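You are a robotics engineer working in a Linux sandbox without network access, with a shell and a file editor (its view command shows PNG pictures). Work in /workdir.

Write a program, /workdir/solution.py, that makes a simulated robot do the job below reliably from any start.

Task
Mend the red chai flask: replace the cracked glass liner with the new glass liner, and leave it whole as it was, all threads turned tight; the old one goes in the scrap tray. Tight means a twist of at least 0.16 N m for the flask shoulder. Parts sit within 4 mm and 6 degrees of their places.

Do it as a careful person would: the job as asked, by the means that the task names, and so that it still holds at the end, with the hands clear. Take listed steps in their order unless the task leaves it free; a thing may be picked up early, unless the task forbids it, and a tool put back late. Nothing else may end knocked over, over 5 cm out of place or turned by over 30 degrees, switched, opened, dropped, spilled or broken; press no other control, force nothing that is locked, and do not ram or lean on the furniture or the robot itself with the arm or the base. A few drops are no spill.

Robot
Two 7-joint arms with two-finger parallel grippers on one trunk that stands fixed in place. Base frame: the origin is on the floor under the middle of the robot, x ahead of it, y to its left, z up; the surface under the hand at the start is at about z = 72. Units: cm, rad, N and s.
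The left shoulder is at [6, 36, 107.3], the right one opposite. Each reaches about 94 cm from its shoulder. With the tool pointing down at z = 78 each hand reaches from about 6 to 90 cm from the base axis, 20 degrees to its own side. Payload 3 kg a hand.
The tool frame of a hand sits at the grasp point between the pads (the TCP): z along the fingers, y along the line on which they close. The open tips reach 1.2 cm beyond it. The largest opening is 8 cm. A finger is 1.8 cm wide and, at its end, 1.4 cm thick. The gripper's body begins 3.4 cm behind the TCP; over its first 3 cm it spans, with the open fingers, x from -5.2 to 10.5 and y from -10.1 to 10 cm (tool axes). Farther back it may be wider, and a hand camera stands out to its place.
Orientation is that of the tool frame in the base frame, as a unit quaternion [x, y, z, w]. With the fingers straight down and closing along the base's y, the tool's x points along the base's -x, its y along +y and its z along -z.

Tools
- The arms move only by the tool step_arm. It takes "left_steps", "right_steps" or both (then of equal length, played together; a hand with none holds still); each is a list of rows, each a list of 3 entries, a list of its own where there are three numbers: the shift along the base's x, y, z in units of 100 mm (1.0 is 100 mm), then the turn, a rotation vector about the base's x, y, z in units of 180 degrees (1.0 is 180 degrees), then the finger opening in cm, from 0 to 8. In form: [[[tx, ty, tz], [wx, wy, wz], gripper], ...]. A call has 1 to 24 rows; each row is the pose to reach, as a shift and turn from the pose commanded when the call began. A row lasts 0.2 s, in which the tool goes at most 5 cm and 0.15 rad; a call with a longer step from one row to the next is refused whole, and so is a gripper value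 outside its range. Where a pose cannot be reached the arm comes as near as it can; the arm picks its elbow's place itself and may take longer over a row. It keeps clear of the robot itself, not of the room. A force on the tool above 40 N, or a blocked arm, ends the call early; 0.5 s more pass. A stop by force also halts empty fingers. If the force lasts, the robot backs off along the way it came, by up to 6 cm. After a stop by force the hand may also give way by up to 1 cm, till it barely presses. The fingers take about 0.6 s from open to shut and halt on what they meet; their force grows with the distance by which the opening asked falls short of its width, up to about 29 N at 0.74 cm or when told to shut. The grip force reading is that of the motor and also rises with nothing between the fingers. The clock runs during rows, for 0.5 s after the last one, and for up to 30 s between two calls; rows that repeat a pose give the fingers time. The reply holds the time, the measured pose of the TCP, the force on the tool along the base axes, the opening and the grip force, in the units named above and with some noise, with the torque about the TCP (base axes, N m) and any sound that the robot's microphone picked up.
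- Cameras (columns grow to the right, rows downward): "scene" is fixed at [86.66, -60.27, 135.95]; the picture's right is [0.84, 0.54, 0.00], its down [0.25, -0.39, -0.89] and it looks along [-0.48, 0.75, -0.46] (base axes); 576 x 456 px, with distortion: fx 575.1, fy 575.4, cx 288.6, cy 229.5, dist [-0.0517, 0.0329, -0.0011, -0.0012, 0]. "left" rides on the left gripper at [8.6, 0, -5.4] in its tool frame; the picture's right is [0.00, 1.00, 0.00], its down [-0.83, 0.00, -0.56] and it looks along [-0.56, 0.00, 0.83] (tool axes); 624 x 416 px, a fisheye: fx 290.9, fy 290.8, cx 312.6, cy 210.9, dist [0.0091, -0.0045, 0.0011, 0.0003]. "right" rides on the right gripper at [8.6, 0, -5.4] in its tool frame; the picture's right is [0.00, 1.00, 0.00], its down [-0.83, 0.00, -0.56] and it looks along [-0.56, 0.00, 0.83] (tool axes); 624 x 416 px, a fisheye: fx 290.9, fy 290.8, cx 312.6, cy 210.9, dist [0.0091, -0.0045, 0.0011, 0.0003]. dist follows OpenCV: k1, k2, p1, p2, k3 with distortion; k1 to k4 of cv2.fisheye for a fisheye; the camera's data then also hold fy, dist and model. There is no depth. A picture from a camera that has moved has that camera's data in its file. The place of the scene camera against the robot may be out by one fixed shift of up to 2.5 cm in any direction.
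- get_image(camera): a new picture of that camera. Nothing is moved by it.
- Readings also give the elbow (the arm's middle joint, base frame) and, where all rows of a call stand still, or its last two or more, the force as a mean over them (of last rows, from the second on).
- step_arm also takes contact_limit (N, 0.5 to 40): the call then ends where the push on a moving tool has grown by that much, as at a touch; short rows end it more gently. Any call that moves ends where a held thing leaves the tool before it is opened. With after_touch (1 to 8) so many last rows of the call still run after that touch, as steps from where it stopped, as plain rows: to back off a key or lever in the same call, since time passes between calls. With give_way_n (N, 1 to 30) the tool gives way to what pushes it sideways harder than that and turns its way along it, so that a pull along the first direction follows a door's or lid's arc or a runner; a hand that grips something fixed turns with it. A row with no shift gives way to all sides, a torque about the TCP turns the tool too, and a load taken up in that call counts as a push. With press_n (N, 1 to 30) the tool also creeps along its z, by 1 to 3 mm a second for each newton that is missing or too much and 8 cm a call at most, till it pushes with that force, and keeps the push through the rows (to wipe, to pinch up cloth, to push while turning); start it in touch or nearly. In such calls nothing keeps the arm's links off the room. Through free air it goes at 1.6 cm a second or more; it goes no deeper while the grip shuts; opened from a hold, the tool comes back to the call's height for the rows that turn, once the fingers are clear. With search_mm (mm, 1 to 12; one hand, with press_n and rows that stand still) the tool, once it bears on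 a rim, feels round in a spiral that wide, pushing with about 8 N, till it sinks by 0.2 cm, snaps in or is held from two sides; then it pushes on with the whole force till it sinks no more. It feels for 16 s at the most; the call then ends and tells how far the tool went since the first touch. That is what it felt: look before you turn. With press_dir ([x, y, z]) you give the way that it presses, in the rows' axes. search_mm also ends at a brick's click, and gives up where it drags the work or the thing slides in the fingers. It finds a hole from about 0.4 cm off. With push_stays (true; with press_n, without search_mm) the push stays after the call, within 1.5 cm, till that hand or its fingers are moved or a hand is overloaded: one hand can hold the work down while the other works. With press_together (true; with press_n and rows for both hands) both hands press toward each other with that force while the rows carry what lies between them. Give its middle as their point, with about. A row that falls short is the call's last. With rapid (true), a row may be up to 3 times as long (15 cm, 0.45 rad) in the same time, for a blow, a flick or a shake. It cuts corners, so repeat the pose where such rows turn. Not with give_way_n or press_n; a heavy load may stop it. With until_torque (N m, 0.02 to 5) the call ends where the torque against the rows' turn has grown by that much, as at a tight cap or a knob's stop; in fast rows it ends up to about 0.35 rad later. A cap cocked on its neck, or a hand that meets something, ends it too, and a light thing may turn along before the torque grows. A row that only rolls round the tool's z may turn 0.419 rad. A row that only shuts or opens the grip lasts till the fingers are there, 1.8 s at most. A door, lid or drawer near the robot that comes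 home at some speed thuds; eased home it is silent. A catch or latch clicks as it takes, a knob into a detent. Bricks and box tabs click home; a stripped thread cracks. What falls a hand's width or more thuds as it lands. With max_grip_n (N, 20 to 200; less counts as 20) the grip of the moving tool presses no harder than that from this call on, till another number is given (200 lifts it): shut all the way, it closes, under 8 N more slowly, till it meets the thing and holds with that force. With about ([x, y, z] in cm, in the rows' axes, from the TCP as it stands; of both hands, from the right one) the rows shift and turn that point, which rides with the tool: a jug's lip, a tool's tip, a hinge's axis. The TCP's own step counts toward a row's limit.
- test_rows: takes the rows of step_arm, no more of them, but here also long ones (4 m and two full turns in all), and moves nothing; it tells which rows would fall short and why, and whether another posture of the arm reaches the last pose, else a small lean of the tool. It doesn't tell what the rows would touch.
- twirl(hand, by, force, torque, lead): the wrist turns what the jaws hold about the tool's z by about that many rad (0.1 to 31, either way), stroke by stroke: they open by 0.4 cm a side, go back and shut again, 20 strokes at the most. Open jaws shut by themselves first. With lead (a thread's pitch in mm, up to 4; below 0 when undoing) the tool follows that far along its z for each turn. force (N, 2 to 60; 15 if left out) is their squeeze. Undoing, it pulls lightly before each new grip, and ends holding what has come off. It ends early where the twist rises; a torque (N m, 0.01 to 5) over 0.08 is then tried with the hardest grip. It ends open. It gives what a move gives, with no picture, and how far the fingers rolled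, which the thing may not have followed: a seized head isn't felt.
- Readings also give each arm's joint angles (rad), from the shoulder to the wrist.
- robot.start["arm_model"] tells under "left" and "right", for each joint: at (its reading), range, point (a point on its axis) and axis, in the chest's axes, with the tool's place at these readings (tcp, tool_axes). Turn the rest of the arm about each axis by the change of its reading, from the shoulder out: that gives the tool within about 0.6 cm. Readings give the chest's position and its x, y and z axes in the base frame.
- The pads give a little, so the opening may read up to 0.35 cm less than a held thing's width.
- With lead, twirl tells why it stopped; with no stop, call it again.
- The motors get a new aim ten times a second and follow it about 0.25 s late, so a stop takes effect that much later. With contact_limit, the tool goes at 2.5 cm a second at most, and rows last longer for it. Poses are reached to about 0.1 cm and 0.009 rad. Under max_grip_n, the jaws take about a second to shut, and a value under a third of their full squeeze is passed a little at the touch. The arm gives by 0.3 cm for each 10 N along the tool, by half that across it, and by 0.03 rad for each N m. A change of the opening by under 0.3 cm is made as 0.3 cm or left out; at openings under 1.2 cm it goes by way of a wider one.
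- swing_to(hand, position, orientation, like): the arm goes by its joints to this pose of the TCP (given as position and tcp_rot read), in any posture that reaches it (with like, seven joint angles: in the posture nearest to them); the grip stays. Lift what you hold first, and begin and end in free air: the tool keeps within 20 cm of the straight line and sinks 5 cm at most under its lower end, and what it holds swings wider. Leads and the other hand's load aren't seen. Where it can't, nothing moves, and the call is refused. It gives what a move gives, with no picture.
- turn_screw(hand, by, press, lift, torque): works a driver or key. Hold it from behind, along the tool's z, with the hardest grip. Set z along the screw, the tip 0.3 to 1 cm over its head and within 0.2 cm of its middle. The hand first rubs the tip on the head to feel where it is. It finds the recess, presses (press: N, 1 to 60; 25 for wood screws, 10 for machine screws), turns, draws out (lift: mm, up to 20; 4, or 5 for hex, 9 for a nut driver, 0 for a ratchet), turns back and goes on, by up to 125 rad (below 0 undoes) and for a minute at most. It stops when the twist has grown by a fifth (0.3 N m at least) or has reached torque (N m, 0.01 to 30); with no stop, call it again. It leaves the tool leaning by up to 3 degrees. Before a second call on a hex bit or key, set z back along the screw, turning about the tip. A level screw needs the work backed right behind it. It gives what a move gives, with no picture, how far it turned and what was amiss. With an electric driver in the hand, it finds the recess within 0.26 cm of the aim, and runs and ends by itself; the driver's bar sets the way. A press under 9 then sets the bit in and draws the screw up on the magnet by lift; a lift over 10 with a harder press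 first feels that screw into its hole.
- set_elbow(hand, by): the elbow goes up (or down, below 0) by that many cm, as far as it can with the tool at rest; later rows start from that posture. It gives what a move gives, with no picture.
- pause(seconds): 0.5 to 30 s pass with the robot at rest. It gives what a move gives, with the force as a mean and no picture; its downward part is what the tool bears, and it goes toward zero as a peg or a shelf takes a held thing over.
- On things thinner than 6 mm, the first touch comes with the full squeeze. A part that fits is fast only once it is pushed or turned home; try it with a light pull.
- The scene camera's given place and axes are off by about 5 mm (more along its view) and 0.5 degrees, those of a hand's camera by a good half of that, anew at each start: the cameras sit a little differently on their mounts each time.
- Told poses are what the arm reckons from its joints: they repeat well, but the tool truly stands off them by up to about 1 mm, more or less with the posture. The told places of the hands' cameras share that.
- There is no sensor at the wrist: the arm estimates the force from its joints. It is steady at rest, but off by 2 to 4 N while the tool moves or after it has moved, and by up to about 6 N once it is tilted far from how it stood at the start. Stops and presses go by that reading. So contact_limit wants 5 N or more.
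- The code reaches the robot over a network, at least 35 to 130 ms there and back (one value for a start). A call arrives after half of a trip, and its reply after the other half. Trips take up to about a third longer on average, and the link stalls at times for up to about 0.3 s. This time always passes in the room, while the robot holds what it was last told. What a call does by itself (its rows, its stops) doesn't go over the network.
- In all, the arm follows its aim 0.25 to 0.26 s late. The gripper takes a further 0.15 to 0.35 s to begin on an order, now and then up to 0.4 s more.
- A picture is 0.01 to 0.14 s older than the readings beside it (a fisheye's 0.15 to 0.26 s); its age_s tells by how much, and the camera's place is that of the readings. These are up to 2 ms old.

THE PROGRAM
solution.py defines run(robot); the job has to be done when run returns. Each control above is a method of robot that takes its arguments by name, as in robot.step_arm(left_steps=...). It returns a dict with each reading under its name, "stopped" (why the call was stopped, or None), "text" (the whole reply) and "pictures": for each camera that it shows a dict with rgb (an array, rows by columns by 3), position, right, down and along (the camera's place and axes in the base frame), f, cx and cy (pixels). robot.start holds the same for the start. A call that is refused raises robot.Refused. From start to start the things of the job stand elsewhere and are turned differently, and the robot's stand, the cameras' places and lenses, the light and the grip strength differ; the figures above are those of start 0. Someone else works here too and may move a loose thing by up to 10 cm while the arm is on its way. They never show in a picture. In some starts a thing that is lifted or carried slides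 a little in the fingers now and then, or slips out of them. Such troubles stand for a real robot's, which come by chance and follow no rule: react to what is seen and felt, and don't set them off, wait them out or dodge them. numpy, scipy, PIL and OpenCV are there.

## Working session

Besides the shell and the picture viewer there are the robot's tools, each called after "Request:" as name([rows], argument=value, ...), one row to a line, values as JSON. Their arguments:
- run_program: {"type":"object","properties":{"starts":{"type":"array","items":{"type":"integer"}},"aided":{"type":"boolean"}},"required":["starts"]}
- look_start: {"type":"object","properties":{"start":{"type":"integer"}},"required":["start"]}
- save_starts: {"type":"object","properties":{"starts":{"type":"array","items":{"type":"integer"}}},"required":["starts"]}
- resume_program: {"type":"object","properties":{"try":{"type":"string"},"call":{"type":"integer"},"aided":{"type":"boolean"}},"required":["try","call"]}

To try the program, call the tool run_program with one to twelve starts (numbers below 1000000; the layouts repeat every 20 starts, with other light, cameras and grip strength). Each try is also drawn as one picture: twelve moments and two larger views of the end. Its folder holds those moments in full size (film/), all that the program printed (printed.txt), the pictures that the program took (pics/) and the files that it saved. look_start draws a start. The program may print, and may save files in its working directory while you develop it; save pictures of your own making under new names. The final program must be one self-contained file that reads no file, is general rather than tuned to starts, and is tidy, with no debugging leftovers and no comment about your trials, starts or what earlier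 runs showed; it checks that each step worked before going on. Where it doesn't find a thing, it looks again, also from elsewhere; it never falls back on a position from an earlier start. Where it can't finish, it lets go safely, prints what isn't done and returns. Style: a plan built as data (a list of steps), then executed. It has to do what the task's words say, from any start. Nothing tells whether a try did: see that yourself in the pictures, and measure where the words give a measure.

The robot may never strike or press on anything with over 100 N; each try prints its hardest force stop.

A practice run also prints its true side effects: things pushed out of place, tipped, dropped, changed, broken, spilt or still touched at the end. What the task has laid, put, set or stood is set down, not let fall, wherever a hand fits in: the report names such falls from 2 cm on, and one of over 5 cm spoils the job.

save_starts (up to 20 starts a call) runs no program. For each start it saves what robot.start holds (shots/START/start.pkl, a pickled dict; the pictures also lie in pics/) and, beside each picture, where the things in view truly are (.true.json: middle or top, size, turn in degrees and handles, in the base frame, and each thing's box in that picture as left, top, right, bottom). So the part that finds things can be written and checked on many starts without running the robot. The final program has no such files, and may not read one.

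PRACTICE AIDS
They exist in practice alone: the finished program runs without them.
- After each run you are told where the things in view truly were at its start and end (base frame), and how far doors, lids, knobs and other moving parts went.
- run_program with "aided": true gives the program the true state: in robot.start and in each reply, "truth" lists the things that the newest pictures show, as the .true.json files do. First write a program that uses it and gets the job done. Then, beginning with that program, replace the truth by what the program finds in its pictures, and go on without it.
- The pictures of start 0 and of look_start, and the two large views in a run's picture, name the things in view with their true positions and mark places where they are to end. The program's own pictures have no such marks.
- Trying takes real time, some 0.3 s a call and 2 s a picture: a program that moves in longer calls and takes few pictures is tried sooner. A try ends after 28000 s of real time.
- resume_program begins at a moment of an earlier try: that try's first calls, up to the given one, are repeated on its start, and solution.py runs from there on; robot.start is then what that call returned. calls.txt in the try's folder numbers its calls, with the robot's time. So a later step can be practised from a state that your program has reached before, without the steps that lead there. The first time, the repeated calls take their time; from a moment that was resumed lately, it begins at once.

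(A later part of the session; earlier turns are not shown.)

```bash
cd /workdir; ls; wc -l main.py; awk 'length>120' main.py; diff main.py tmp/main_047.py | head -250
```

```text
cam.py
data.py
dbg.py
e1.py
e10.py
e11.py
e12.py
e13.py
e14.py
e15.py
e2.py
e3.py
e4.py
e5.py
e6.py
e7.py
e8.py
e9.py
kin.py
kit.py
lg.sh
main.py
mk.sh
pics
rd.py
runs
shots
solution.py
start0
t1.py
t10.py
t11.py
t12.py
t13.py
t14.py
t15.py
t16.py
t17.py
t18.py
t19.py
t2.py
t20.py
t21.py
t22.py
t23.py
t24.py
t25.py
t26.py
t27.py
t28.py
t29.py
t3.py
t4.py
t5.py
t6.py
t7.py
t8.py
t9.py
tmp
tools.py
v1.py
x.py
1085 main.py
25d24
< THREAD_TURN = 2 * np.pi * 10 * THREAD_LENGTH / THREAD_PITCH_MM
445,447c444,445
<     def follow(self, path, step=3.5, touch=None, twist=None):
<         """Go through the poses of `path` by at most `step` a row. False if a `touch`, a `twist` or a block ended it."""
<         limits = {name: limit for name, limit in (("contact_limit", touch), ("until_torque", twist)) if limit}
---
>     def follow(self, path, step=3.5, touch=None):
>         """Go through the poses of `path` by at most `step` a row. False if a `touch` or a block ended it."""
459c457
<             if self.call("step_arm", **{f"{self.side}_steps": rows}, **limits):
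---
>             if self.call("step_arm", **{f"{self.side}_steps": rows}, **({"contact_limit": touch} if touch else {})):
463,464c461,462
<     def move(self, pose, step=3.5, touch=None, twist=None):
<         return self.follow([np.r_[pose, self.pose[len(pose):]]], step, touch, twist)
---
>     def move(self, pose, step=3.5, touch=None):
>         return self.follow([np.r_[pose, self.pose[len(pose):]]], step, touch)
672c670
<             seen = locate(hand.look(), part, place, 3 if self.held and part in self.stack and misses < 2 else 13)
---
>             seen = locate(hand.look(), part, place, 3 if self.held and part in self.stack else 13)
812,824d809
<     def count_unscrewed(self):
<         self.stack.remove(SHOULDER)
<         self.loose[SHOULDER] = self.seat_of(SHOULDER) + [0, 0, THREAD_LENGTH]
< 
<     def turn_free(self, hand):
<         """The last stroke of unscrewing. Past its thread the shoulder may bind, and a twirl would swing the flask."""
<         (x, y, z), closing = hand.position, hand.held_by.squeeze + CLOSING
<         hand.release()
<         hand.move([x, y, z, -75])
<         hand.grip(*closing)
<         if not hand.move([x, y, z + 0.15, 45], twist=0.3):
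<             hand.grip(*closing)                             # a fresh grip takes the strain off
< 
911,915c896
<         if SHOULDER in self.stack:
<             self.grasp(hand, SHOULDER)
<             hand.twirl(by=0.8 - THREAD_TURN, force=25, lead=-THREAD_PITCH_MM)
<             self.count_unscrewed()
<         for _ in range(7):
---
>         for _ in range(3):
917,919c898,901
<             if hand.position[2] > TABLE + CASING.seat:
<                 self.turn_free(hand)
<             if hand.gripping and hand.move_z(hand.position[2] + 1.2, step=0.15, touch=10):
---
>             if self.on_axis(hand.position):
>                 hand.twirl(by=-16, force=25, lead=-THREAD_PITCH_MM)
>                 hand.grip(SHOULDER.grip.squeeze)
>             if hand.move_z(hand.position[2] + 1.2, step=0.15, touch=10):
994d975
<             self.count_unscrewed()
```

```bash
cd /workdir; sed -n 1,420p main.py
```

```text
"""Mend the chai flask: swap its cracked glass liner for the new one and close it up again.

The right hand steadies the flask by its handle and carries the new liner; the left hand does the rest.
Every part is round, so each is found as a set of circles in the pictures of the hand cameras.
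Units are cm, degrees and N. A pose is (x, y, z, yaw, pitch); a part's place is the middle of its top rim.
"""
from contextlib import suppress
from dataclasses import dataclass

import cv2
import numpy as np
from scipy.spatial.transform import Rotation

TABLE = 72.0
OPEN = 8.0
CLOSING = np.array([1.05, 0.7, 0.35, 0])    # the fingers close by these steps, so as not to strike the part
LOOK_HEIGHT = 8.3           # of the grasp point over a part that is being measured
TRAVEL_Z = 98.5             # empty fingers pass over everything at this height
SEARCH_Z = 102.0
TRAY_SIZE = np.array([20.0, 11.0])
TRAY_RIM, TRAY_FLOOR = 3.5, 0.4
HANDLE_REACH, HANDLE_HEIGHT, HANDLE_WIDTH = 6.8, 7.3, 1.15
HOLD_PITCH = 10.0
THREAD_PITCH_MM, THREAD_LENGTH = 4, 0.78
THREAD_TURN = 2 * np.pi * 10 * THREAD_LENGTH / THREAD_PITCH_MM
TIGHT_TORQUE = 0.25         # N m, well over the 0.16 that counts as tight
FINGERTIP = 1.2             # beyond the grasp point
ASKEW = 14.0                # a stopper that leans more than this is wedged in the shoulder


@dataclass(frozen=True)
class Grip:
    depth: float            # of the grasp point under the part's top rim
    width: float            # of what lies between the fingers
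    squeeze: float          # the opening asked for, which holds firmly without crushing
    opening: float = OPEN   # of the fingers as they come and go
    side: float = 0.0       # of the grasp point off the part's axis, along the closing line

    @property
    def top(self):
        """The middle of the part's top in the tool's axes."""
        return np.array([0.0, -self.side, -self.depth])


@dataclass(frozen=True)
class Part:
    name: str
    height: float           # from its foot to its top rim
    radius: float
    seat: float             # height of its top rim over the table in the whole flask
    rims: tuple             # circular edges: radius, depth under the top, visible arc (0 faces the camera)
    tints: tuple            # colour, inner and outer radius, depth under the top
    grip: Grip = Grip(0.0, 0.0, 0.0)
    knob: float = 0.0       # what stands above the top rim


LINER_RIMS, NECK_GRIP = ((1.35, 0.02, 0, 360), (1.9, 0.05, 0, 360)), Grip(0.8, 3.7, 3.35)
CASING = Part("casing", 14.0, 3.6, 14.0,
              ((3.12, 0.0, -100, 100), (3.42, 0.0, 0, 360)), (("red", 3.1, 3.4, 0.0),))
CUP = Part("cup", 5.9, 3.1, 22.7,
           ((2.84, 0.0, 0, 360), (3.12, 0.38, -120, 120), (3.12, 6.0, -50, 50)), (("red", 0.0, 1.0, 5.2),),
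           Grip(2.4, 6.2, 5.95))
SHOULDER = Part("shoulder", 7.4, 3.7, 20.0,
                ((1.8, 0.0, -110, 110), (2.8, 0.15, 0, 360), (1.25, -1.65, 70, 290)),
                (("red", 0.0, 0.9, -1.2), ("grey", 2.0, 2.6, 0.0)),
                Grip(1.1, 5.5, 5.25), knob=1.9)
STOPPER = Part("stopper", 3.3, 1.6, 21.9, ((1.16, 0.2, 60, 300), (1.16, 2.0, -85, 85)), (), Grip(0.0, 2.3, 2.05, 5.0))
RING = Part("seal ring", 1.3, 2.2, 18.2,
            ((1.27, 0.0, 0, 360), (2.22, 0.0, 0, 360), (2.22, 1.3, -60, 60)), (("orange", 1.4, 2.1, 0.0),),
            Grip(-0.15, 4.4, 4.1))
OLD_LINER = Part("cracked liner", 17.2, 2.9, 17.8, LINER_RIMS, (("dark", 0.0, 1.2, 0.0),), NECK_GRIP)
NEW_LINER = Part("new liner", 17.2, 2.9, 17.8, LINER_RIMS,
                 (("steel", 0.0, 1.25, 0.0), ("white", 1.45, 1.8, 0.0), ("glint", 1.45, 1.8, 0.0),
                  ("shade", 0.9, 1.25, 0.0), ("shade", 2.0, 2.3, 0.0)), NECK_GRIP)
WALL_GRIP = Grip(-0.65, 1.1, 0.85, opening=2.0, side=1.66)     # off a neck, the soft ring stays round only in this grip
HIGH_GRIP = Grip(0.4, 5.5, 5.25)                               # on the shoulder, keeps the palm off a wedged stopper


class Failure(Exception):
    """A step cannot be finished."""


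class Dropped(Failure):
    """The held part has left the fingers."""


def heading(angle):
    return np.array([np.cos(np.radians(angle)), np.sin(np.radians(angle))])


def bearing(offset):
    return np.degrees(np.arctan2(offset[1], offset[0]))


def turned(offsets, angle):
    """Level offsets, turned about the vertical."""
    return offsets[..., :1] * heading(angle) + offsets[..., 1:2] * heading(angle + 90)


def apart(a, b):
    return np.hypot(a[..., 0] - b[0], a[..., 1] - b[1])


def grid(low, high, step, z=0.0):
    x, y = np.meshgrid(np.arange(low[0], high[0] + 1e-6, step), np.arange(low[1], high[1] + 1e-6, step))
    return np.dstack([x, y, np.full_like(x, z)])


# ---------------------------------------------------------------- pictures

def blur(image, sigma):
    return cv2.GaussianBlur(np.asarray(image, np.float32), (0, 0), sigma)


def grow(image, cells):
    return cv2.dilate(image, cv2.getStructuringElement(cv2.MORPH_ELLIPSE, (2 * int(cells) + 1,) * 2))


def correlate(image, kernel):
    return cv2.filter2D(np.ascontiguousarray(image), -1, kernel.astype(np.float32), borderType=cv2.BORDER_CONSTANT)


def edge_field(image, sigma):
    """Cosine and sine of twice the edge normal, about 1 long on an edge whatever its contrast."""
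    smooth = blur(image, sigma)
    gx, gy = (cv2.Sobel(smooth, cv2.CV_32F, dx, 1 - dx, scale=1 / 8) for dx in (1, 0))
    xx, yy, xy = (gx * gx).sum(-1), (gy * gy).sum(-1), (gx * gy).sum(-1)
    return np.dstack([xx - yy, 2 * xy]) / (2 * blur(xx + yy, 3 * sigma) + 2 * (0.04 / sigma) ** 2)[..., None]


def colour_masks(image):
    """Colour classes, judged against the wood of the table so that light and colour cast drop out."""
    red, green, blue = cv2.split(blur(image, 1.0))
    layers = np.dstack([red - green - (green - blue), red - blue, green])
    woody = (layers[..., 1] > 0.12) & (abs(layers[..., 0] - 0.06) < 0.12) & (green > np.log(60))
    wood = np.median(layers[woody], axis=0) if woody.any() else np.array([0.05, 0.35, 4.8], np.float32)
    hue, warmth, light = cv2.split(layers - wood)
    grey = (warmth < -0.2) & (abs(hue) < 0.2)
    return {
        "wood": (abs(hue) < 0.09) & (warmth > -0.17) & (warmth < 0.25) & (light > -0.7) & (light < 0.45),
        "brown": (hue > -0.09) & (hue < 0.6) & (warmth > -0.17) & (warmth < 0.7) & (light > -0.8),
        "red": (hue > 0.5) & (warmth - hue < 0.2),
        "orange": (warmth - hue > 0.8) & (warmth + hue > 0.2),
        "grey": grey,
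        "white": grey & (light > 0),
        "steel": grey & (light < 0.4),
        "dark": light < -0.7,
        "glint": blue > blur(blue, 7) + 0.06,
        "shade": blue < blur(blue, 7) - 0.03,
    }


class View:
    """A picture of a hand camera, with the camera's place corrected by its hand's calibration."""

    def __init__(self, picture, hand):
        self.hand = hand
        self.axes = np.array([picture[key] for key in ("right", "down", "along")], float)
        self.told_place = np.array(picture["position"], float)
        self.focal = np.array([picture["f"], picture["fy"]])
        self.middle = np.array([picture["cx"], picture["cy"]])
        self.bend = [*picture["dist"][::-1], 1]
        self.image = np.log(np.asarray(picture["rgb"], np.float32) + 6)
        self.edges = edge_field(self.image, 0.9)
        self.colours = colour_masks(self.image)

    @property
    def eye(self):
        return self.told_place + self.hand.camera_shift @ self.axes

    def pixels(self, points):
        p = (points - self.eye) @ self.axes.T
        r = np.hypot(p[..., 0], p[..., 1]) + 1e-9
        angle = np.arctan2(r, p[..., 2])
        scale = angle * np.polyval(self.bend, angle * angle) / r
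        return p[..., :2] * scale[..., None] * self.focal + self.middle

    def read(self, layer, points):
        """The values of a picture layer where a two-dimensional array of points appears."""
        uv = self.pixels(points).astype(np.float32)
        return cv2.remap(np.asarray(layer, np.float32), uv[..., 0], uv[..., 1], cv2.INTER_LINEAR)

    def shows(self, colour, points):
        return self.read(self.colours[colour], points)


def rim_support(view, part, poses):
    """How well the part's rims lie on edges, for rows of x, y, z and the lean toward x and y."""
    axis = np.column_stack([poses[:, 3:], np.ones(len(poses))])
    axis /= np.linalg.norm(axis, axis=1, keepdims=True)
    toward = view.eye - poses[:, :3]
    toward -= axis * (toward * axis).sum(1, keepdims=True)
    toward /= np.linalg.norm(toward, axis=1, keepdims=True)
    radius, depth, angle = np.array([(r, d, a) for r, d, first, last in part.rims
                                     for a in np.radians(np.arange(first + 3, last, 6))]).T[..., None]
    outward = np.cos(angle) * toward[:, None] + np.sin(angle) * np.cross(axis, toward)[:, None]
    points = poses[:, None, :3] - depth * axis[:, None] + radius * outward
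    du, dv = np.moveaxis(view.pixels(points + 0.05 * np.cross(axis[:, None], outward)) - view.pixels(points), -1, 0)
    edges = view.read(view.edges, points)
    return ((edges[..., 0] * (dv * dv - du * du) - edges[..., 1] * 2 * du * dv) / (du * du + dv * dv + 1e-12)).mean(1)


def fit(view, part, start, spread):
    """The pose near `start` that the rims support best, and that support. Rows of `spread` span the search."""
    rng = np.random.default_rng(0)
    pose, spread = np.pad(start, (0, 5 - len(start))), np.array(spread, float)
    for count in (1500,) + (240,) * 9:
        trials = pose + rng.standard_normal((count, len(spread))) @ spread
        trials[0] = pose
        best = trials[np.argsort(-rim_support(view, part, trials))[:20]]
        pose = best[0] if count > 240 else best[:8].mean(0)
        spread = (best - pose) / 4
    return pose, rim_support(view, part, pose[None])[0]


def fit_level(view, part, place):
    pose, support = fit(view, part, place, np.eye(5)[:2] * 0.15)
    return pose[:3], support


def fit_height(view, part, place):
    """Like fit_level, but the part's size in the picture tells its height as well."""
    ray = (place - view.eye) / np.linalg.norm(place - view.eye)
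    pose, support = fit(view, part, place, np.vstack([np.eye(5)[:2] * 0.12, np.r_[0.6 * ray, 0, 0]]))
    return pose[:3], support


def likeness(view, part, plane):
    """For each point of a level 1 mm grid, how much the picture looks like the part's top being there."""
    offsets = grid((-4, -4), (4, 4), 0.1)
    distance, angle = apart(offsets, (0, 0)), np.arctan2(offsets[..., 1], offsets[..., 0])
    band = sum(np.exp(-((distance - r) / 0.06) ** 2) for r, depth, _, _ in part.rims if abs(depth) < 0.2)
    cosine, sine = cv2.split(edge_field(view.read(view.image, plane), 1.0))
    score = 0
    for sector in range(5):
        arc = band * ((angle + np.pi) // (0.4 * np.pi) % 5 == sector)
        arc /= arc.sum()
        agreement = correlate(cosine, arc * np.cos(2 * angle)) + correlate(sine, arc * np.sin(2 * angle))
        score += np.sqrt(agreement.clip(0)) / 5
    score = score ** 2
    for colour, inner, outer, depth in part.tints:
        patch = (distance >= inner) & (distance <= outer)
        score *= np.clip(correlate(view.shows(colour, plane - [0, 0, depth]), patch / patch.sum()) / 0.65, 0, 1)
    return score


def locate(view, part, near, reach):
    """The place of the upright part within `reach` of `near` and at its height, or None."""
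    plane = grid(near - reach - 4, near + reach + 4, 0.1, near[2])
    score = likeness(view, part, plane) * (apart(plane, near) < reach)
    if score.max() < 0.08:
        return None
    place, support = fit_level(view, part, plane.reshape(-1, 3)[score.argmax()])
    return place if support > 0.33 else None


def mouth_up(view, cup):
    """Whether the standing cup shows its inside, which is darker than its wall."""
    toward = bearing(view.eye - cup)
    wall = [[cup + [*CUP.radius * heading(toward + angle), -depth] for angle in range(-40, 41, 10)]
            for depth in (1, 2, 3)]
    face = grid(cup - 1.5, cup + 1.5, 0.25, cup[2])
    return view.read(view.image, face)[..., 0].mean() < view.read(view.image, np.array(wall))[..., 0].mean() - 0.1


def find_stopper(view, shoulder):
    """The stopper's top, its lean and the direction of that lean; it rides up in its seat as it leans."""
    slopes = grid((-0.8, -0.8), (0.8, 0.8), 0.04, 1.0).reshape(-1, 3)
    axes = slopes / np.linalg.norm(slopes, axis=1, keepdims=True)
    tops = shoulder + 2.65 * axes + np.outer(1.25 * apart(axes, (0, 0)) - 0.75, [0, 0, 1])
    best = rim_support(view, STOPPER, np.column_stack([tops, slopes[:, :2]])).argmax()
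    return tops[best], np.degrees(np.arccos(axes[best, 2])), bearing(axes[best])


def spot_in_views(views, part, near, reach):
    """The rough place on which several views agree, or None."""
    plane = grid(near - reach, near + reach, 0.1, near[2])
    score = blur(sum(grow(np.maximum(likeness(view, part, plane), 0), 4) for view in views), 3)
    return plane.reshape(-1, 3)[score.argmax()] if score.max() > 0.04 * len(views) else None


def find_flask(views):
    """The rough place of the cup, as the top of a red column with a white collar, or None."""
    stripes = (("red", 3), ("red", 7), ("red", 11), ("white", 14.5), ("red", 19), ("red", 21.5))
    score = blur(np.mean([view.shows(colour, CELLS + [0, 0, z]) for view in views for colour, z in stripes], 0), 2)
    return CELLS.reshape(-1, 3)[score.argmax()] + [0, 0, CUP.seat] if score.max() > 0.35 else None


def find_handle(views, axis):
    """The direction in which the red handle stands off the flask's axis, or None."""
    reach, height = np.array([(4.8, 11.0), (5.6, 11.0), (6.4, 10.6), (7.0, 9.5), (7.0, 8.0), (7.0, 6.5), (7.0, 5.0)]).T
    angles = np.arange(-180.0, 180.0)
    score = np.zeros(len(angles))
    for sideways, weight in ((-1.3, -1), (-0.3, 1), (0, 1), (0.3, 1), (1.3, -1)):
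        level = np.array([turned(np.column_stack([reach, np.full_like(reach, sideways)]), a) for a in angles])
        points = np.dstack([level + axis[:2], np.tile(TABLE + height, (len(angles), 1))])
        for view in views:
            eye = view.eye[:2] - axis[:2]
            beside_body = abs(level @ [eye[1], -eye[0]]) > (CASING.radius + 0.4) * apart(level, eye)
            score += weight * (view.shows("red", points) * beside_body).mean(1)
    score = sum(np.roll(score, k) for k in range(-3, 4)) / 7
    return angles[score.argmax()] if score.max() > 0.8 else None


def find_tray(views, near, reach):
    """The middle and the heading of the grey tray, by the outline of its rim, or None."""
    plane = grid(near - reach - 12, near + reach + 12, 0.2, TABLE + TRAY_RIM)
    edges = np.mean([blur(edge_field(view.read(view.image, plane), 1.0), 1.0) for view in views], axis=0)
    wood = np.mean([view.shows("wood", plane) for view in views], axis=0)
    grey = np.mean([view.shows("steel", plane) for view in views], axis=0)
    offsets = grid((-13, -13), (13, 13), 0.2)
    best, found = 0.07, None
    for angle in range(-90, 90, 3):
        beyond = abs(turned(offsets, -angle)) - TRAY_SIZE / 2
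        out = beyond.max(-1)
        rim = (abs(out + 0.1) < 0.25) * np.where(beyond[..., 0] > beyond[..., 1], 1, -1)
        along = heading(2 * angle)
        score = correlate(edges[..., 0] * float(along[0]) + edges[..., 1] * float(along[1]), rim / abs(rim).sum())
        inside, around = (out < -0.4) & (out > -2.5), (out > 0.4) & (out < 1.6)
        score = score.clip(0) * correlate(grey, inside / inside.sum())
        score *= np.sqrt(correlate(wood, around / around.sum()).clip(0)) * (apart(plane, near) < reach)
        if score.max() > best:
            best, found = score.max(), (plane.reshape(-1, 3)[score.argmax()], angle)
    return found


# ---------------------------------------------------------------- the table

CELL = 0.5
CELLS = grid((10, -70), (105, 60), CELL, TABLE)


def at_cells(layer, points):
    index = np.rint((points[..., :2] - CELLS[0, 0, :2]) / CELL).astype(int)
    return layer[index[..., 1].clip(0, len(layer) - 1), index[..., 0].clip(0, layer.shape[1] - 1)]


def box_cells(middle, angle, size):
    return (abs(turned(CELLS[..., :2] - middle[:2], -angle)) < np.array(size) / 2).all(-1)


def distance_to_edge(cells):
    return cv2.distanceTransform(cells.astype(np.uint8), cv2.DIST_L2, 5) * CELL


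def map_table(views, movable):
    """The table top and the clutter on it; the cells under the `movable` things count as bare."""
    def votes(colour, height):
        return sum(view.shows(colour, CELLS + [0, 0, height]) for view in views)

    bare = ((votes("wood", 0) > 2.5) | movable).astype(np.uint8)
    outlines, _ = cv2.findContours(cv2.morphologyEx(bare, cv2.MORPH_OPEN, np.ones((5, 5))),
                                   cv2.RETR_EXTERNAL, cv2.CHAIN_APPROX_SIMPLE)
    top = cv2.fillConvexPoly(np.zeros_like(bare), cv2.convexHull(max(outlines, key=cv2.contourArea)), 1)
    inland = distance_to_edge(top)
    clutter = ((votes("brown", 0) < 2.5) & (inland > 2)) | ((votes("brown", 6) < 1.5) & (inland > 6))
    return inland > 0, clutter & ~movable


def hand_outline(hand, places, yaws, load):
    """The underside of the hand and its load at these places: pairs of points and height over the grasp point."""
    def patch(low, high):
        return grid(low, high, 1.0).reshape(-1, 3)[:, :2]

    def disc(radius):
        points = patch((-radius, -radius), (radius, radius))
        return np.vstack([points[apart(points, (0, 0)) < radius], [radius * heading(a) for a in range(0, 360, 20)]])

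    def placed(offsets):
        return places[:, None] + np.einsum("nk,kim->mni", offsets, [heading(yaws), heading(yaws + 90)])

    back = hand.shoulder - places
    wrists = places + 9 * back / np.linalg.norm(back, axis=1, keepdims=True)
    outline = [(placed(patch((-10.5, -10), (5.5, 10))), 3.4), (placed(patch((-1, -6.5), (1, 6.5))), -1.2),
               (wrists[:, None] + disc(6), 14.0)]
    if load:
        outline.append((places[:, None] + disc(load.radius + hand.held_by.side), -FINGERTIP + 0.5 - load.height))
    return outline


def lowest_pass(heights, outline, gap):
    """The lowest height of the grasp point at which the outline keeps `gap` sideways from all that stands there."""
    tops = np.where(heights > 0, heights + 1.0, -10).astype(np.float32)
    tops = grow(tops, gap / CELL)
    return TABLE + np.max([at_cells(tops, points).max(1) - level for points, level in outline], axis=0)


def elbow_room(heights, outline, z):
    """The widest gap, up to 4 cm, that the outline keeps from everything with the grasp point at height z."""
    return sum(0.5 * (lowest_pass(heights, outline, gap) <= z) for gap in np.arange(0.5, 4.1, 0.5))


# ---------------------------------------------------------------- the hands

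def attitude(yaw, pitch):
    """The fingers point `pitch` below level; when they point down at yaw 0, the camera is on the robot's side."""
    out, (c, s) = heading(yaw), heading(pitch)
    x, z = np.array([*(-out * s), c]), np.array([*(-out * c), -s])
    return Rotation.from_matrix(np.column_stack([x, np.cross(z, x), z]))


class Hand:
    """One arm with its gripper and its camera."""

    def __init__(self, robot, readings, side):
        self.robot, self.readings, self.side = robot, readings, side
        self.sign = 1 if side == "left" else -1
        self.shoulder = np.array([6.0, 36.0 * self.sign])
        self.yaws = self.sign * np.arange(-180.0, 46.0, 15.0)
        self.opening = OPEN
        self.camera_shift = np.zeros(3)
        self.load = self.held_by = self.first_seen = None
        self.heard = ""

    @property
    def position(self):
        return np.array(self.readings[f"{self.side}_position"], float)

    @property
    def rotation(self):
```

```bash
cd /workdir; sed -n 420,760p main.py
```

```text
    def rotation(self):
        return Rotation.from_quat(self.readings[f"{self.side}_tcp_rot"])

    @property
    def width(self):
        return self.readings[f"{self.side}_gripper_width"]

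    @property
    def pose(self):
        x, y, z = self.rotation.as_matrix().T
        joints = np.degrees(self.readings[f"{self.side}_joint angles"])
        wound = self.sign * (joints[6] - joints[0] - joints[2])
        yaw = wound + (np.degrees(np.arctan2(-y[0], y[1])) - wound + 180) % 360 - 180
        return np.array([*self.position, yaw, np.degrees(np.arctan2(-z[2], x[2]))])

    def call(self, control, **arguments):
        """Use a control and return why it stopped early, or an empty string."""
        reply = getattr(self.robot, control)(**arguments)
        self.readings.update(reply)
        self.heard += reply.get("heard", "")
        stopped = reply["stopped"] or ""
        if self.load and "left the tool" in stopped:
            raise Dropped(f"the {self.load.name} slipped out of the fingers")
        return stopped

    def follow(self, path, step=3.5, touch=None, twist=None):
        """Go through the poses of `path` by at most `step` a row. False if a `touch`, a `twist` or a block ended it."""
        limits = {name: limit for name, limit in (("contact_limit", touch), ("until_torque", twist)) if limit}
        path = np.vstack([self.pose, path])
        legs = np.diff(path, axis=0)
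        marks = np.r_[0, np.cumsum(np.maximum(np.linalg.norm(legs[:, :3], axis=1) / step,
                                              np.linalg.norm(legs[:, 3:], axis=1) / 7.0) + 1e-6)]
        paces = np.ones(int(marks[-1]) + 2)
        paces[[0, -1]] = 0.5
        poses = np.column_stack([np.interp(np.cumsum(paces) / paces.sum() * marks[-1], marks, c) for c in path.T])
        for first in range(0, len(poses), 24):
            rows = [[list((pose[:3] - self.position) / 10),
                     list((attitude(*pose[3:]) * self.rotation.inv()).as_rotvec() / np.pi), self.opening]
                    for pose in poses[first:first + 24]]
            if self.call("step_arm", **{f"{self.side}_steps": rows}, **limits):
                return False
        return True

    def move(self, pose, step=3.5, touch=None, twist=None):
        return self.follow([np.r_[pose, self.pose[len(pose):]]], step, touch, twist)

    def move_z(self, z, step=3.5, touch=None):
        return self.move([*self.position[:2], z], step, touch)

    def travel(self, place, yaw):
        """Take the empty hand, pointing down, over everything to a place."""
        goal, start = np.array([*place, yaw, 90.0]), self.pose
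        path = [goal]
        if apart(start, goal) > 2 or abs(start[3] - yaw) > 10:
            path = [np.r_[end[:2], max(end[2], TRAVEL_Z), end[3:]] for end in (start, goal)] + path
        for pose in path:
            if np.abs((pose - self.pose) / [1, 1, 1, 10, 10]).max() > 0.25 and not self.follow([pose]):
                break
        if np.linalg.norm(self.position - place) > 1:
            raise Failure(f"the {self.side} hand cannot get to {np.round(place, 1)}")

    def rest(self):
        self.travel([44, 36 * self.sign, 108], 0)

    def grip(self, *openings):
        self.opening = openings[-1]
        self.call("step_arm", **{f"{self.side}_steps": [[[0, 0, 0], [0, 0, 0], w] for w in (*openings, self.opening)]})

    def release(self, opening=OPEN):
        self.load = None
        if self.width < opening - 0.3:
            self.grip(opening)

    @property
    def gripping(self):
        return self.readings[f"{self.side}_grip_force"] > 4 and self.width > 0.5

    def twirl(self, **arguments):
        self.opening = OPEN
        return self.call("twirl", hand=self.side, **arguments)

    def look(self):
        return View(self.robot.get_image(camera=self.side)["pictures"][self.side], self)

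    def see_load(self):
        """The load's top and axis in the tool's axes, as the camera shows them, or None."""
        view, up = self.look(), self.rotation.apply([0, 0, -1])
        start = np.r_[self.position + self.rotation.apply(self.held_by.top), up[:2] / up[2]]
        best, support = None, 0.3
        for lean, margin in ((0.0, 0.05), (0.04, 0.15)):
            for slide in np.arange(0, self.held_by.depth + FINGERTIP, 0.6):
                spread = np.diag([0.2, 0.2, 0.3, lean, lean])
                pose, fitted = fit(view, self.load, start - np.r_[slide * up, 0, 0], spread)
                if fitted > support + margin:
                    best, support = pose, fitted
        if best is None:
            return None
        axis = np.r_[best[3:], 1]
        return self.rotation.inv().apply([best[:3] - self.position, axis / np.linalg.norm(axis)])

    def pose_for(self, place, yaw):
        """The pose of the hand that stands its load upright at `place`, allowing for any slide in the fingers."""
        if not self.gripping:
            raise Dropped(f"the {self.load.name} is no longer in the fingers")
        top, pitch, seen = self.held_by.top, 90.0, self.see_load()
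        if seen is not None and self.first_seen is not None:
            slide, lean = seen - self.first_seen
            if np.linalg.norm(slide) > 0.3 or abs(lean[0]) > 0.03:
                top, pitch = top + slide * [1, 0, 1], np.degrees(np.arccos(lean[0]))
        return np.r_[place - attitude(yaw, pitch).apply(top), yaw, pitch]


# ---------------------------------------------------------------- the job

NUDGES = [reach * heading(angle) for reach in (0.22, 0.42) for angle in (-90, 30, 150, -30, -150, 90)]


class Job:
    """What is known of the table and the flask, and the steps that change it."""

    def __init__(self, robot):
        readings = dict(robot.start)
        self.left, self.right = Hand(robot, readings, "left"), Hand(robot, readings, "right")
        self.stack = [CASING, OLD_LINER, RING, SHOULDER, CUP]       # what is in the flask, from the bottom up
        self.loose = {}                                             # the places of the other parts
        self.axis = self.handle = self.tray = self.table = self.clutter = None
        self.held = False

    # What stands where.

    def seat_of(self, part):
        return np.r_[self.axis, TABLE + part.seat]

    def place_of(self, part):
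        return self.loose[part] if part in self.loose else self.seat_of(part)

    def on_axis(self, place):
        return apart(place, self.axis) < 2

    def loaded_hand(self):
        return next((hand for hand in (self.left, self.right) if hand.load), None)

    def handle_cells(self, start, end, width):
        return box_cells(self.axis + (start + end) / 2 * heading(self.handle), self.handle, (end - start, width))

    def corridor(self):
        """The cells that the right hand needs to hold the handle."""
        return self.handle_cells(0, 10, 9) | self.handle_cells(9.5, 41, 21)

    def heights(self, without=None):
        """The height of what stands on each cell of the table."""
        layers = [12.0 * self.clutter, TRAY_RIM * box_cells(*self.tray, TRAY_SIZE), 12.0 * self.handle_cells(0, 8, 2),
                  19.0 * self.held * self.handle_cells(10, 41, 21)]
        for part in [*self.stack, *self.loose]:
            if part is not without:
                place = self.place_of(part)
                layers.append((place[2] + part.knob - TABLE) * (apart(CELLS, place) < part.radius + 0.3))
        return np.max(layers, axis=0)

    def yaw_at(self, hand, part, place, grip):
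        """The turn of the hand that leaves it the most room at this place."""
        if self.held and self.on_axis(place):
            return self.handle + 90
        places = place[:2] + grip.side * heading(hand.yaws + 90).T
        heights = self.heights(without=part) * (apart(CELLS, place) > 4.2)
        room = elbow_room(heights, hand_outline(hand, places, hand.yaws, None), place[2] - grip.depth)
        return hand.yaws[np.argmax(np.minimum(room, 3) - abs(hand.yaws) / 200)]

    def parking(self, hand, part, aside=0):
        """A free place on the table for the part, at least `aside` from the flask toward the hand's own side."""
        heights = np.maximum(self.heights(without=part), 18.0 * (apart(CELLS, self.tray[0]) < OLD_LINER.radius))
        free = self.table & (heights == 0) & ~self.corridor()
        space = distance_to_edge(free) - part.radius
        reach = apart(CELLS, hand.shoulder)
        fits = (space > 1) & (reach > 30) & (reach < 76) & (hand.sign * (CELLS[..., 1] - self.axis[1]) > aside)
        spots = CELLS[::3, ::3][fits[::3, ::3]]
        if not len(spots):
            raise Failure(f"there is no room on the table for the {part.name}")
        places, yaws = np.repeat(spots, len(hand.yaws), axis=0), np.tile(hand.yaws, len(spots))
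        room = elbow_room(heights, hand_outline(hand, places[:, :2], yaws, None), TABLE + part.height - part.grip.depth)
        inland = distance_to_edge(self.table & (reach < 84))
        merit = (np.minimum(room, 3) + np.minimum(at_cells(space, places), 3) / 2
                 + np.minimum(at_cells(inland, places), 16) / 4 - apart(places, hand.position) / 30 - abs(yaws) / 200)
        if room.max() < 1:
            raise Failure(f"there is no room for the hand to set the {part.name} down")
        return places[np.argmax(merit - 100 * (room < 1))] + [0, 0, part.height]

    # Finding things.

    def survey(self):
        """Find everything; where something is not seen, look again from other places."""
        for shift in ((0, 0, 0), (6, 5, 4)):
            with suppress(Failure):
                return self.look_around(shift)
        self.look_around((-2, -5, -2))

    def look_around(self, shift):
        """Look at the table from both sides, and calibrate both hand cameras on the cup."""
        far = []
        for hand in (self.left, self.right):
            for place, yaw in (((36, 22, 110), 0), ((52, 25, 110), -90)):
                hand.travel(np.add(place, shift) * [1, hand.sign, 1], yaw * hand.sign)
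                far.append(hand.look())
            hand.rest()
        cup = find_flask(far)
        if cup is None:
            raise Failure("the flask is not in sight")
        self.axis = cup[:2]
        close = self.calibrate(self.right) + self.calibrate(self.left)
        self.handle = find_handle(close[-3:], self.axis)
        self.tray = find_tray(far + close, cup, 35)
        liner = spot_in_views(far, NEW_LINER, np.r_[self.axis, TABLE + NEW_LINER.height], 45)
        if self.handle is None or self.tray is None or liner is None:
            raise Failure("the flask's handle, the new liner and the tray are not all in sight")
        self.loose[NEW_LINER] = liner
        movable = (box_cells(*self.tray, TRAY_SIZE + 4) | self.handle_cells(0, 10, 7)
                   | (apart(CELLS, self.axis) < 6) | (apart(CELLS, liner) < 5))
        self.table, self.clutter = map_table(far + close, movable)

    def calibrate(self, hand):
        """Find the shift of the hand's camera that makes the cup stand in one place from three sides."""
        for _ in range(4):
            hand.camera_shift = np.zeros(3)
            views, rows, seen = [], [], []
            for yaw in hand.sign * np.array([45, -45, -135]):
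                place = self.place_of(CUP)
                hand.travel(place + [0, 0, LOOK_HEIGHT], yaw)
                view = hand.look()
                place = locate(view, CUP, place, 12)
                if place is not None:
                    self.axis = place[:2]
                    views.append(view)
                    rows.append(np.column_stack([np.eye(3)[:, :2], -view.axes.T]))
                    seen.append(fit_height(view, CUP, place)[0] - [0, 0, place[2]])
            if len(views) == 3:
                answer = np.linalg.lstsq(np.vstack(rows), np.hstack(seen), rcond=None)[0]
                if abs(np.vstack(rows) @ answer - np.hstack(seen)).max() < 0.3:
                    self.axis, hand.camera_shift = answer[:2], answer[2:]
                    hand.rest()
                    return views
        hand.rest()
        raise Failure(f"the {hand.side} camera does not see the cup steadily")

    def sight(self, hand, part, grip=None):
        """Measure the part from right above it, following it if it has been moved; leaves the hand there."""
        place, misses = self.place_of(part), 0
        for _ in range(10):
            yaw = self.yaw_at(hand, part, place, grip or part.grip)
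            over = place + [0, 0, LOOK_HEIGHT]
            if misses:
                over = np.r_[place[:2] + 3 * heading(120 * misses), max(over[2], TRAVEL_Z) + misses]
            hand.travel(over, yaw - hand.sign * 50 * (misses % 3))
            seen = locate(hand.look(), part, place, 3 if self.held and part in self.stack and misses < 2 else 13)
            if seen is None:
                misses += 1
                if misses > 5:
                    break
                continue
            if part in self.loose:
                self.loose[part] = seen
            else:
                self.axis = seen[:2]
            if not misses and apart(seen, place) < 1:
                return seen
            place, misses = seen, 0
        raise Failure(f"the {part.name} is not in sight")

    def sight_tray(self, hand):
        """The place for a liner in the tray's middle, as seen from where the hand is or else from higher up."""
        for _ in range(4):
            if tray := find_tray([hand.look()], self.tray[0], 12):
                self.tray = tray
                return np.r_[tray[0][:2], TABLE + TRAY_FLOOR + OLD_LINER.height]
            hand.move_z(hand.position[2] + 3, step=1.2)
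        raise Failure("the scrap tray is not in sight")

    # Handling parts.

    def grasp(self, hand, part, grip=None):
        """Grip the part from above, having seen from close by that it is still there."""
        grip = grip or part.grip
        for _ in range(5):
            hand.release()
            place = self.sight(hand, part, grip)
            if part is SHOULDER and find_stopper(hand.look(), place)[1] > ASKEW:
                grip = HIGH_GRIP
            hand.move(place + [0, 0, part.knob + 3], step=2)
            seen, support = fit_level(hand.look(), part, place)
            if support > 0.37 and apart(seen, place) < 0.5:
                goal = place - hand.rotation.apply(grip.top)
                hand.opening = grip.opening
                hand.move([*goal[:2], place[2] + part.knob + 2.5], step=0.5)
                hand.move(goal + [0, 0, 1.0], step=0.5, touch=9)
                hand.move(goal, step=0.1, touch=6)
                if abs(hand.position[2] - goal[2]) < 0.25:
                    hand.grip(*grip.squeeze + CLOSING)
                    if hand.gripping and hand.width < grip.width + 0.35:
                        hand.held_by = grip
                        return
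                    hand.release(grip.opening)
            hand.move_z(place[2] + part.knob + 3, step=0.5)
        raise Failure(f"the {part.name} cannot be gripped")

    def take(self, hand, part):
        """From now on the gripped part is the hand's load."""
        hand.load = part
        if self.loose.pop(part, None) is None:
            self.stack.remove(part)
        hand.first_seen = hand.see_load()

    def fetch(self, hand, part, grip=None):
        self.grasp(hand, part, grip)
        self.take(hand, part)

    def carry(self, hand, place, yaw):
        """Take the load to above a place, as low as the things on the way allow even if it slides in the fingers."""
        start, share = hand.pose, np.linspace(0, 1, 50)
        end = place[:2] + hand.held_by.side * heading(yaw + 90)
        way, yaws = start[:2] + share[:, None] * (end - start[:2]), start[3] + share * (yaw - start[3])
        clear = lowest_pass(self.heights(), hand_outline(hand, way, yaws, hand.load), 1.5)
        levels = np.maximum(clear[:-1], clear[1:]).clip(TABLE + FINGERTIP + 0.5 + hand.load.height)
        levels[0] = max(levels[0], start[2])
        levels = np.minimum(np.maximum.accumulate(levels), np.maximum.accumulate(levels[::-1])[::-1])
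        for leg in np.flatnonzero(np.diff(levels, append=0)):
            z = levels[leg]
            if not (hand.move_z(z, step=1.2) and hand.move([*way[leg + 1], z, yaws[leg + 1]], step=1.8)):
                raise Failure(f"the {hand.load.name} meets something on its way")

    def lower(self, hand, place, yaw):
        """Lower the load until it rests at the place; where it bears on a rim, try a little to the side."""
        pace = 0.25 if self.on_axis(place) else 0.5
        for nudge in [np.zeros(2)] * 2 + NUDGES:
            goal = hand.pose_for(place + np.r_[nudge, 0], yaw)
            hand.move([*goal[:2], hand.position[2], *goal[3:]])
            if hand.move([*goal[:2], goal[2] + 1.3], step=pace, touch=9):
                hand.move([*goal[:2], goal[2] - 0.4], step=0.1, touch=7)
            if hand.position[2] < goal[2] + 0.35:
                return
            hand.move_z(hand.position[2] + 1.0, step=0.3)
        raise Failure(f"the {hand.load.name} does not go down to its place")
```

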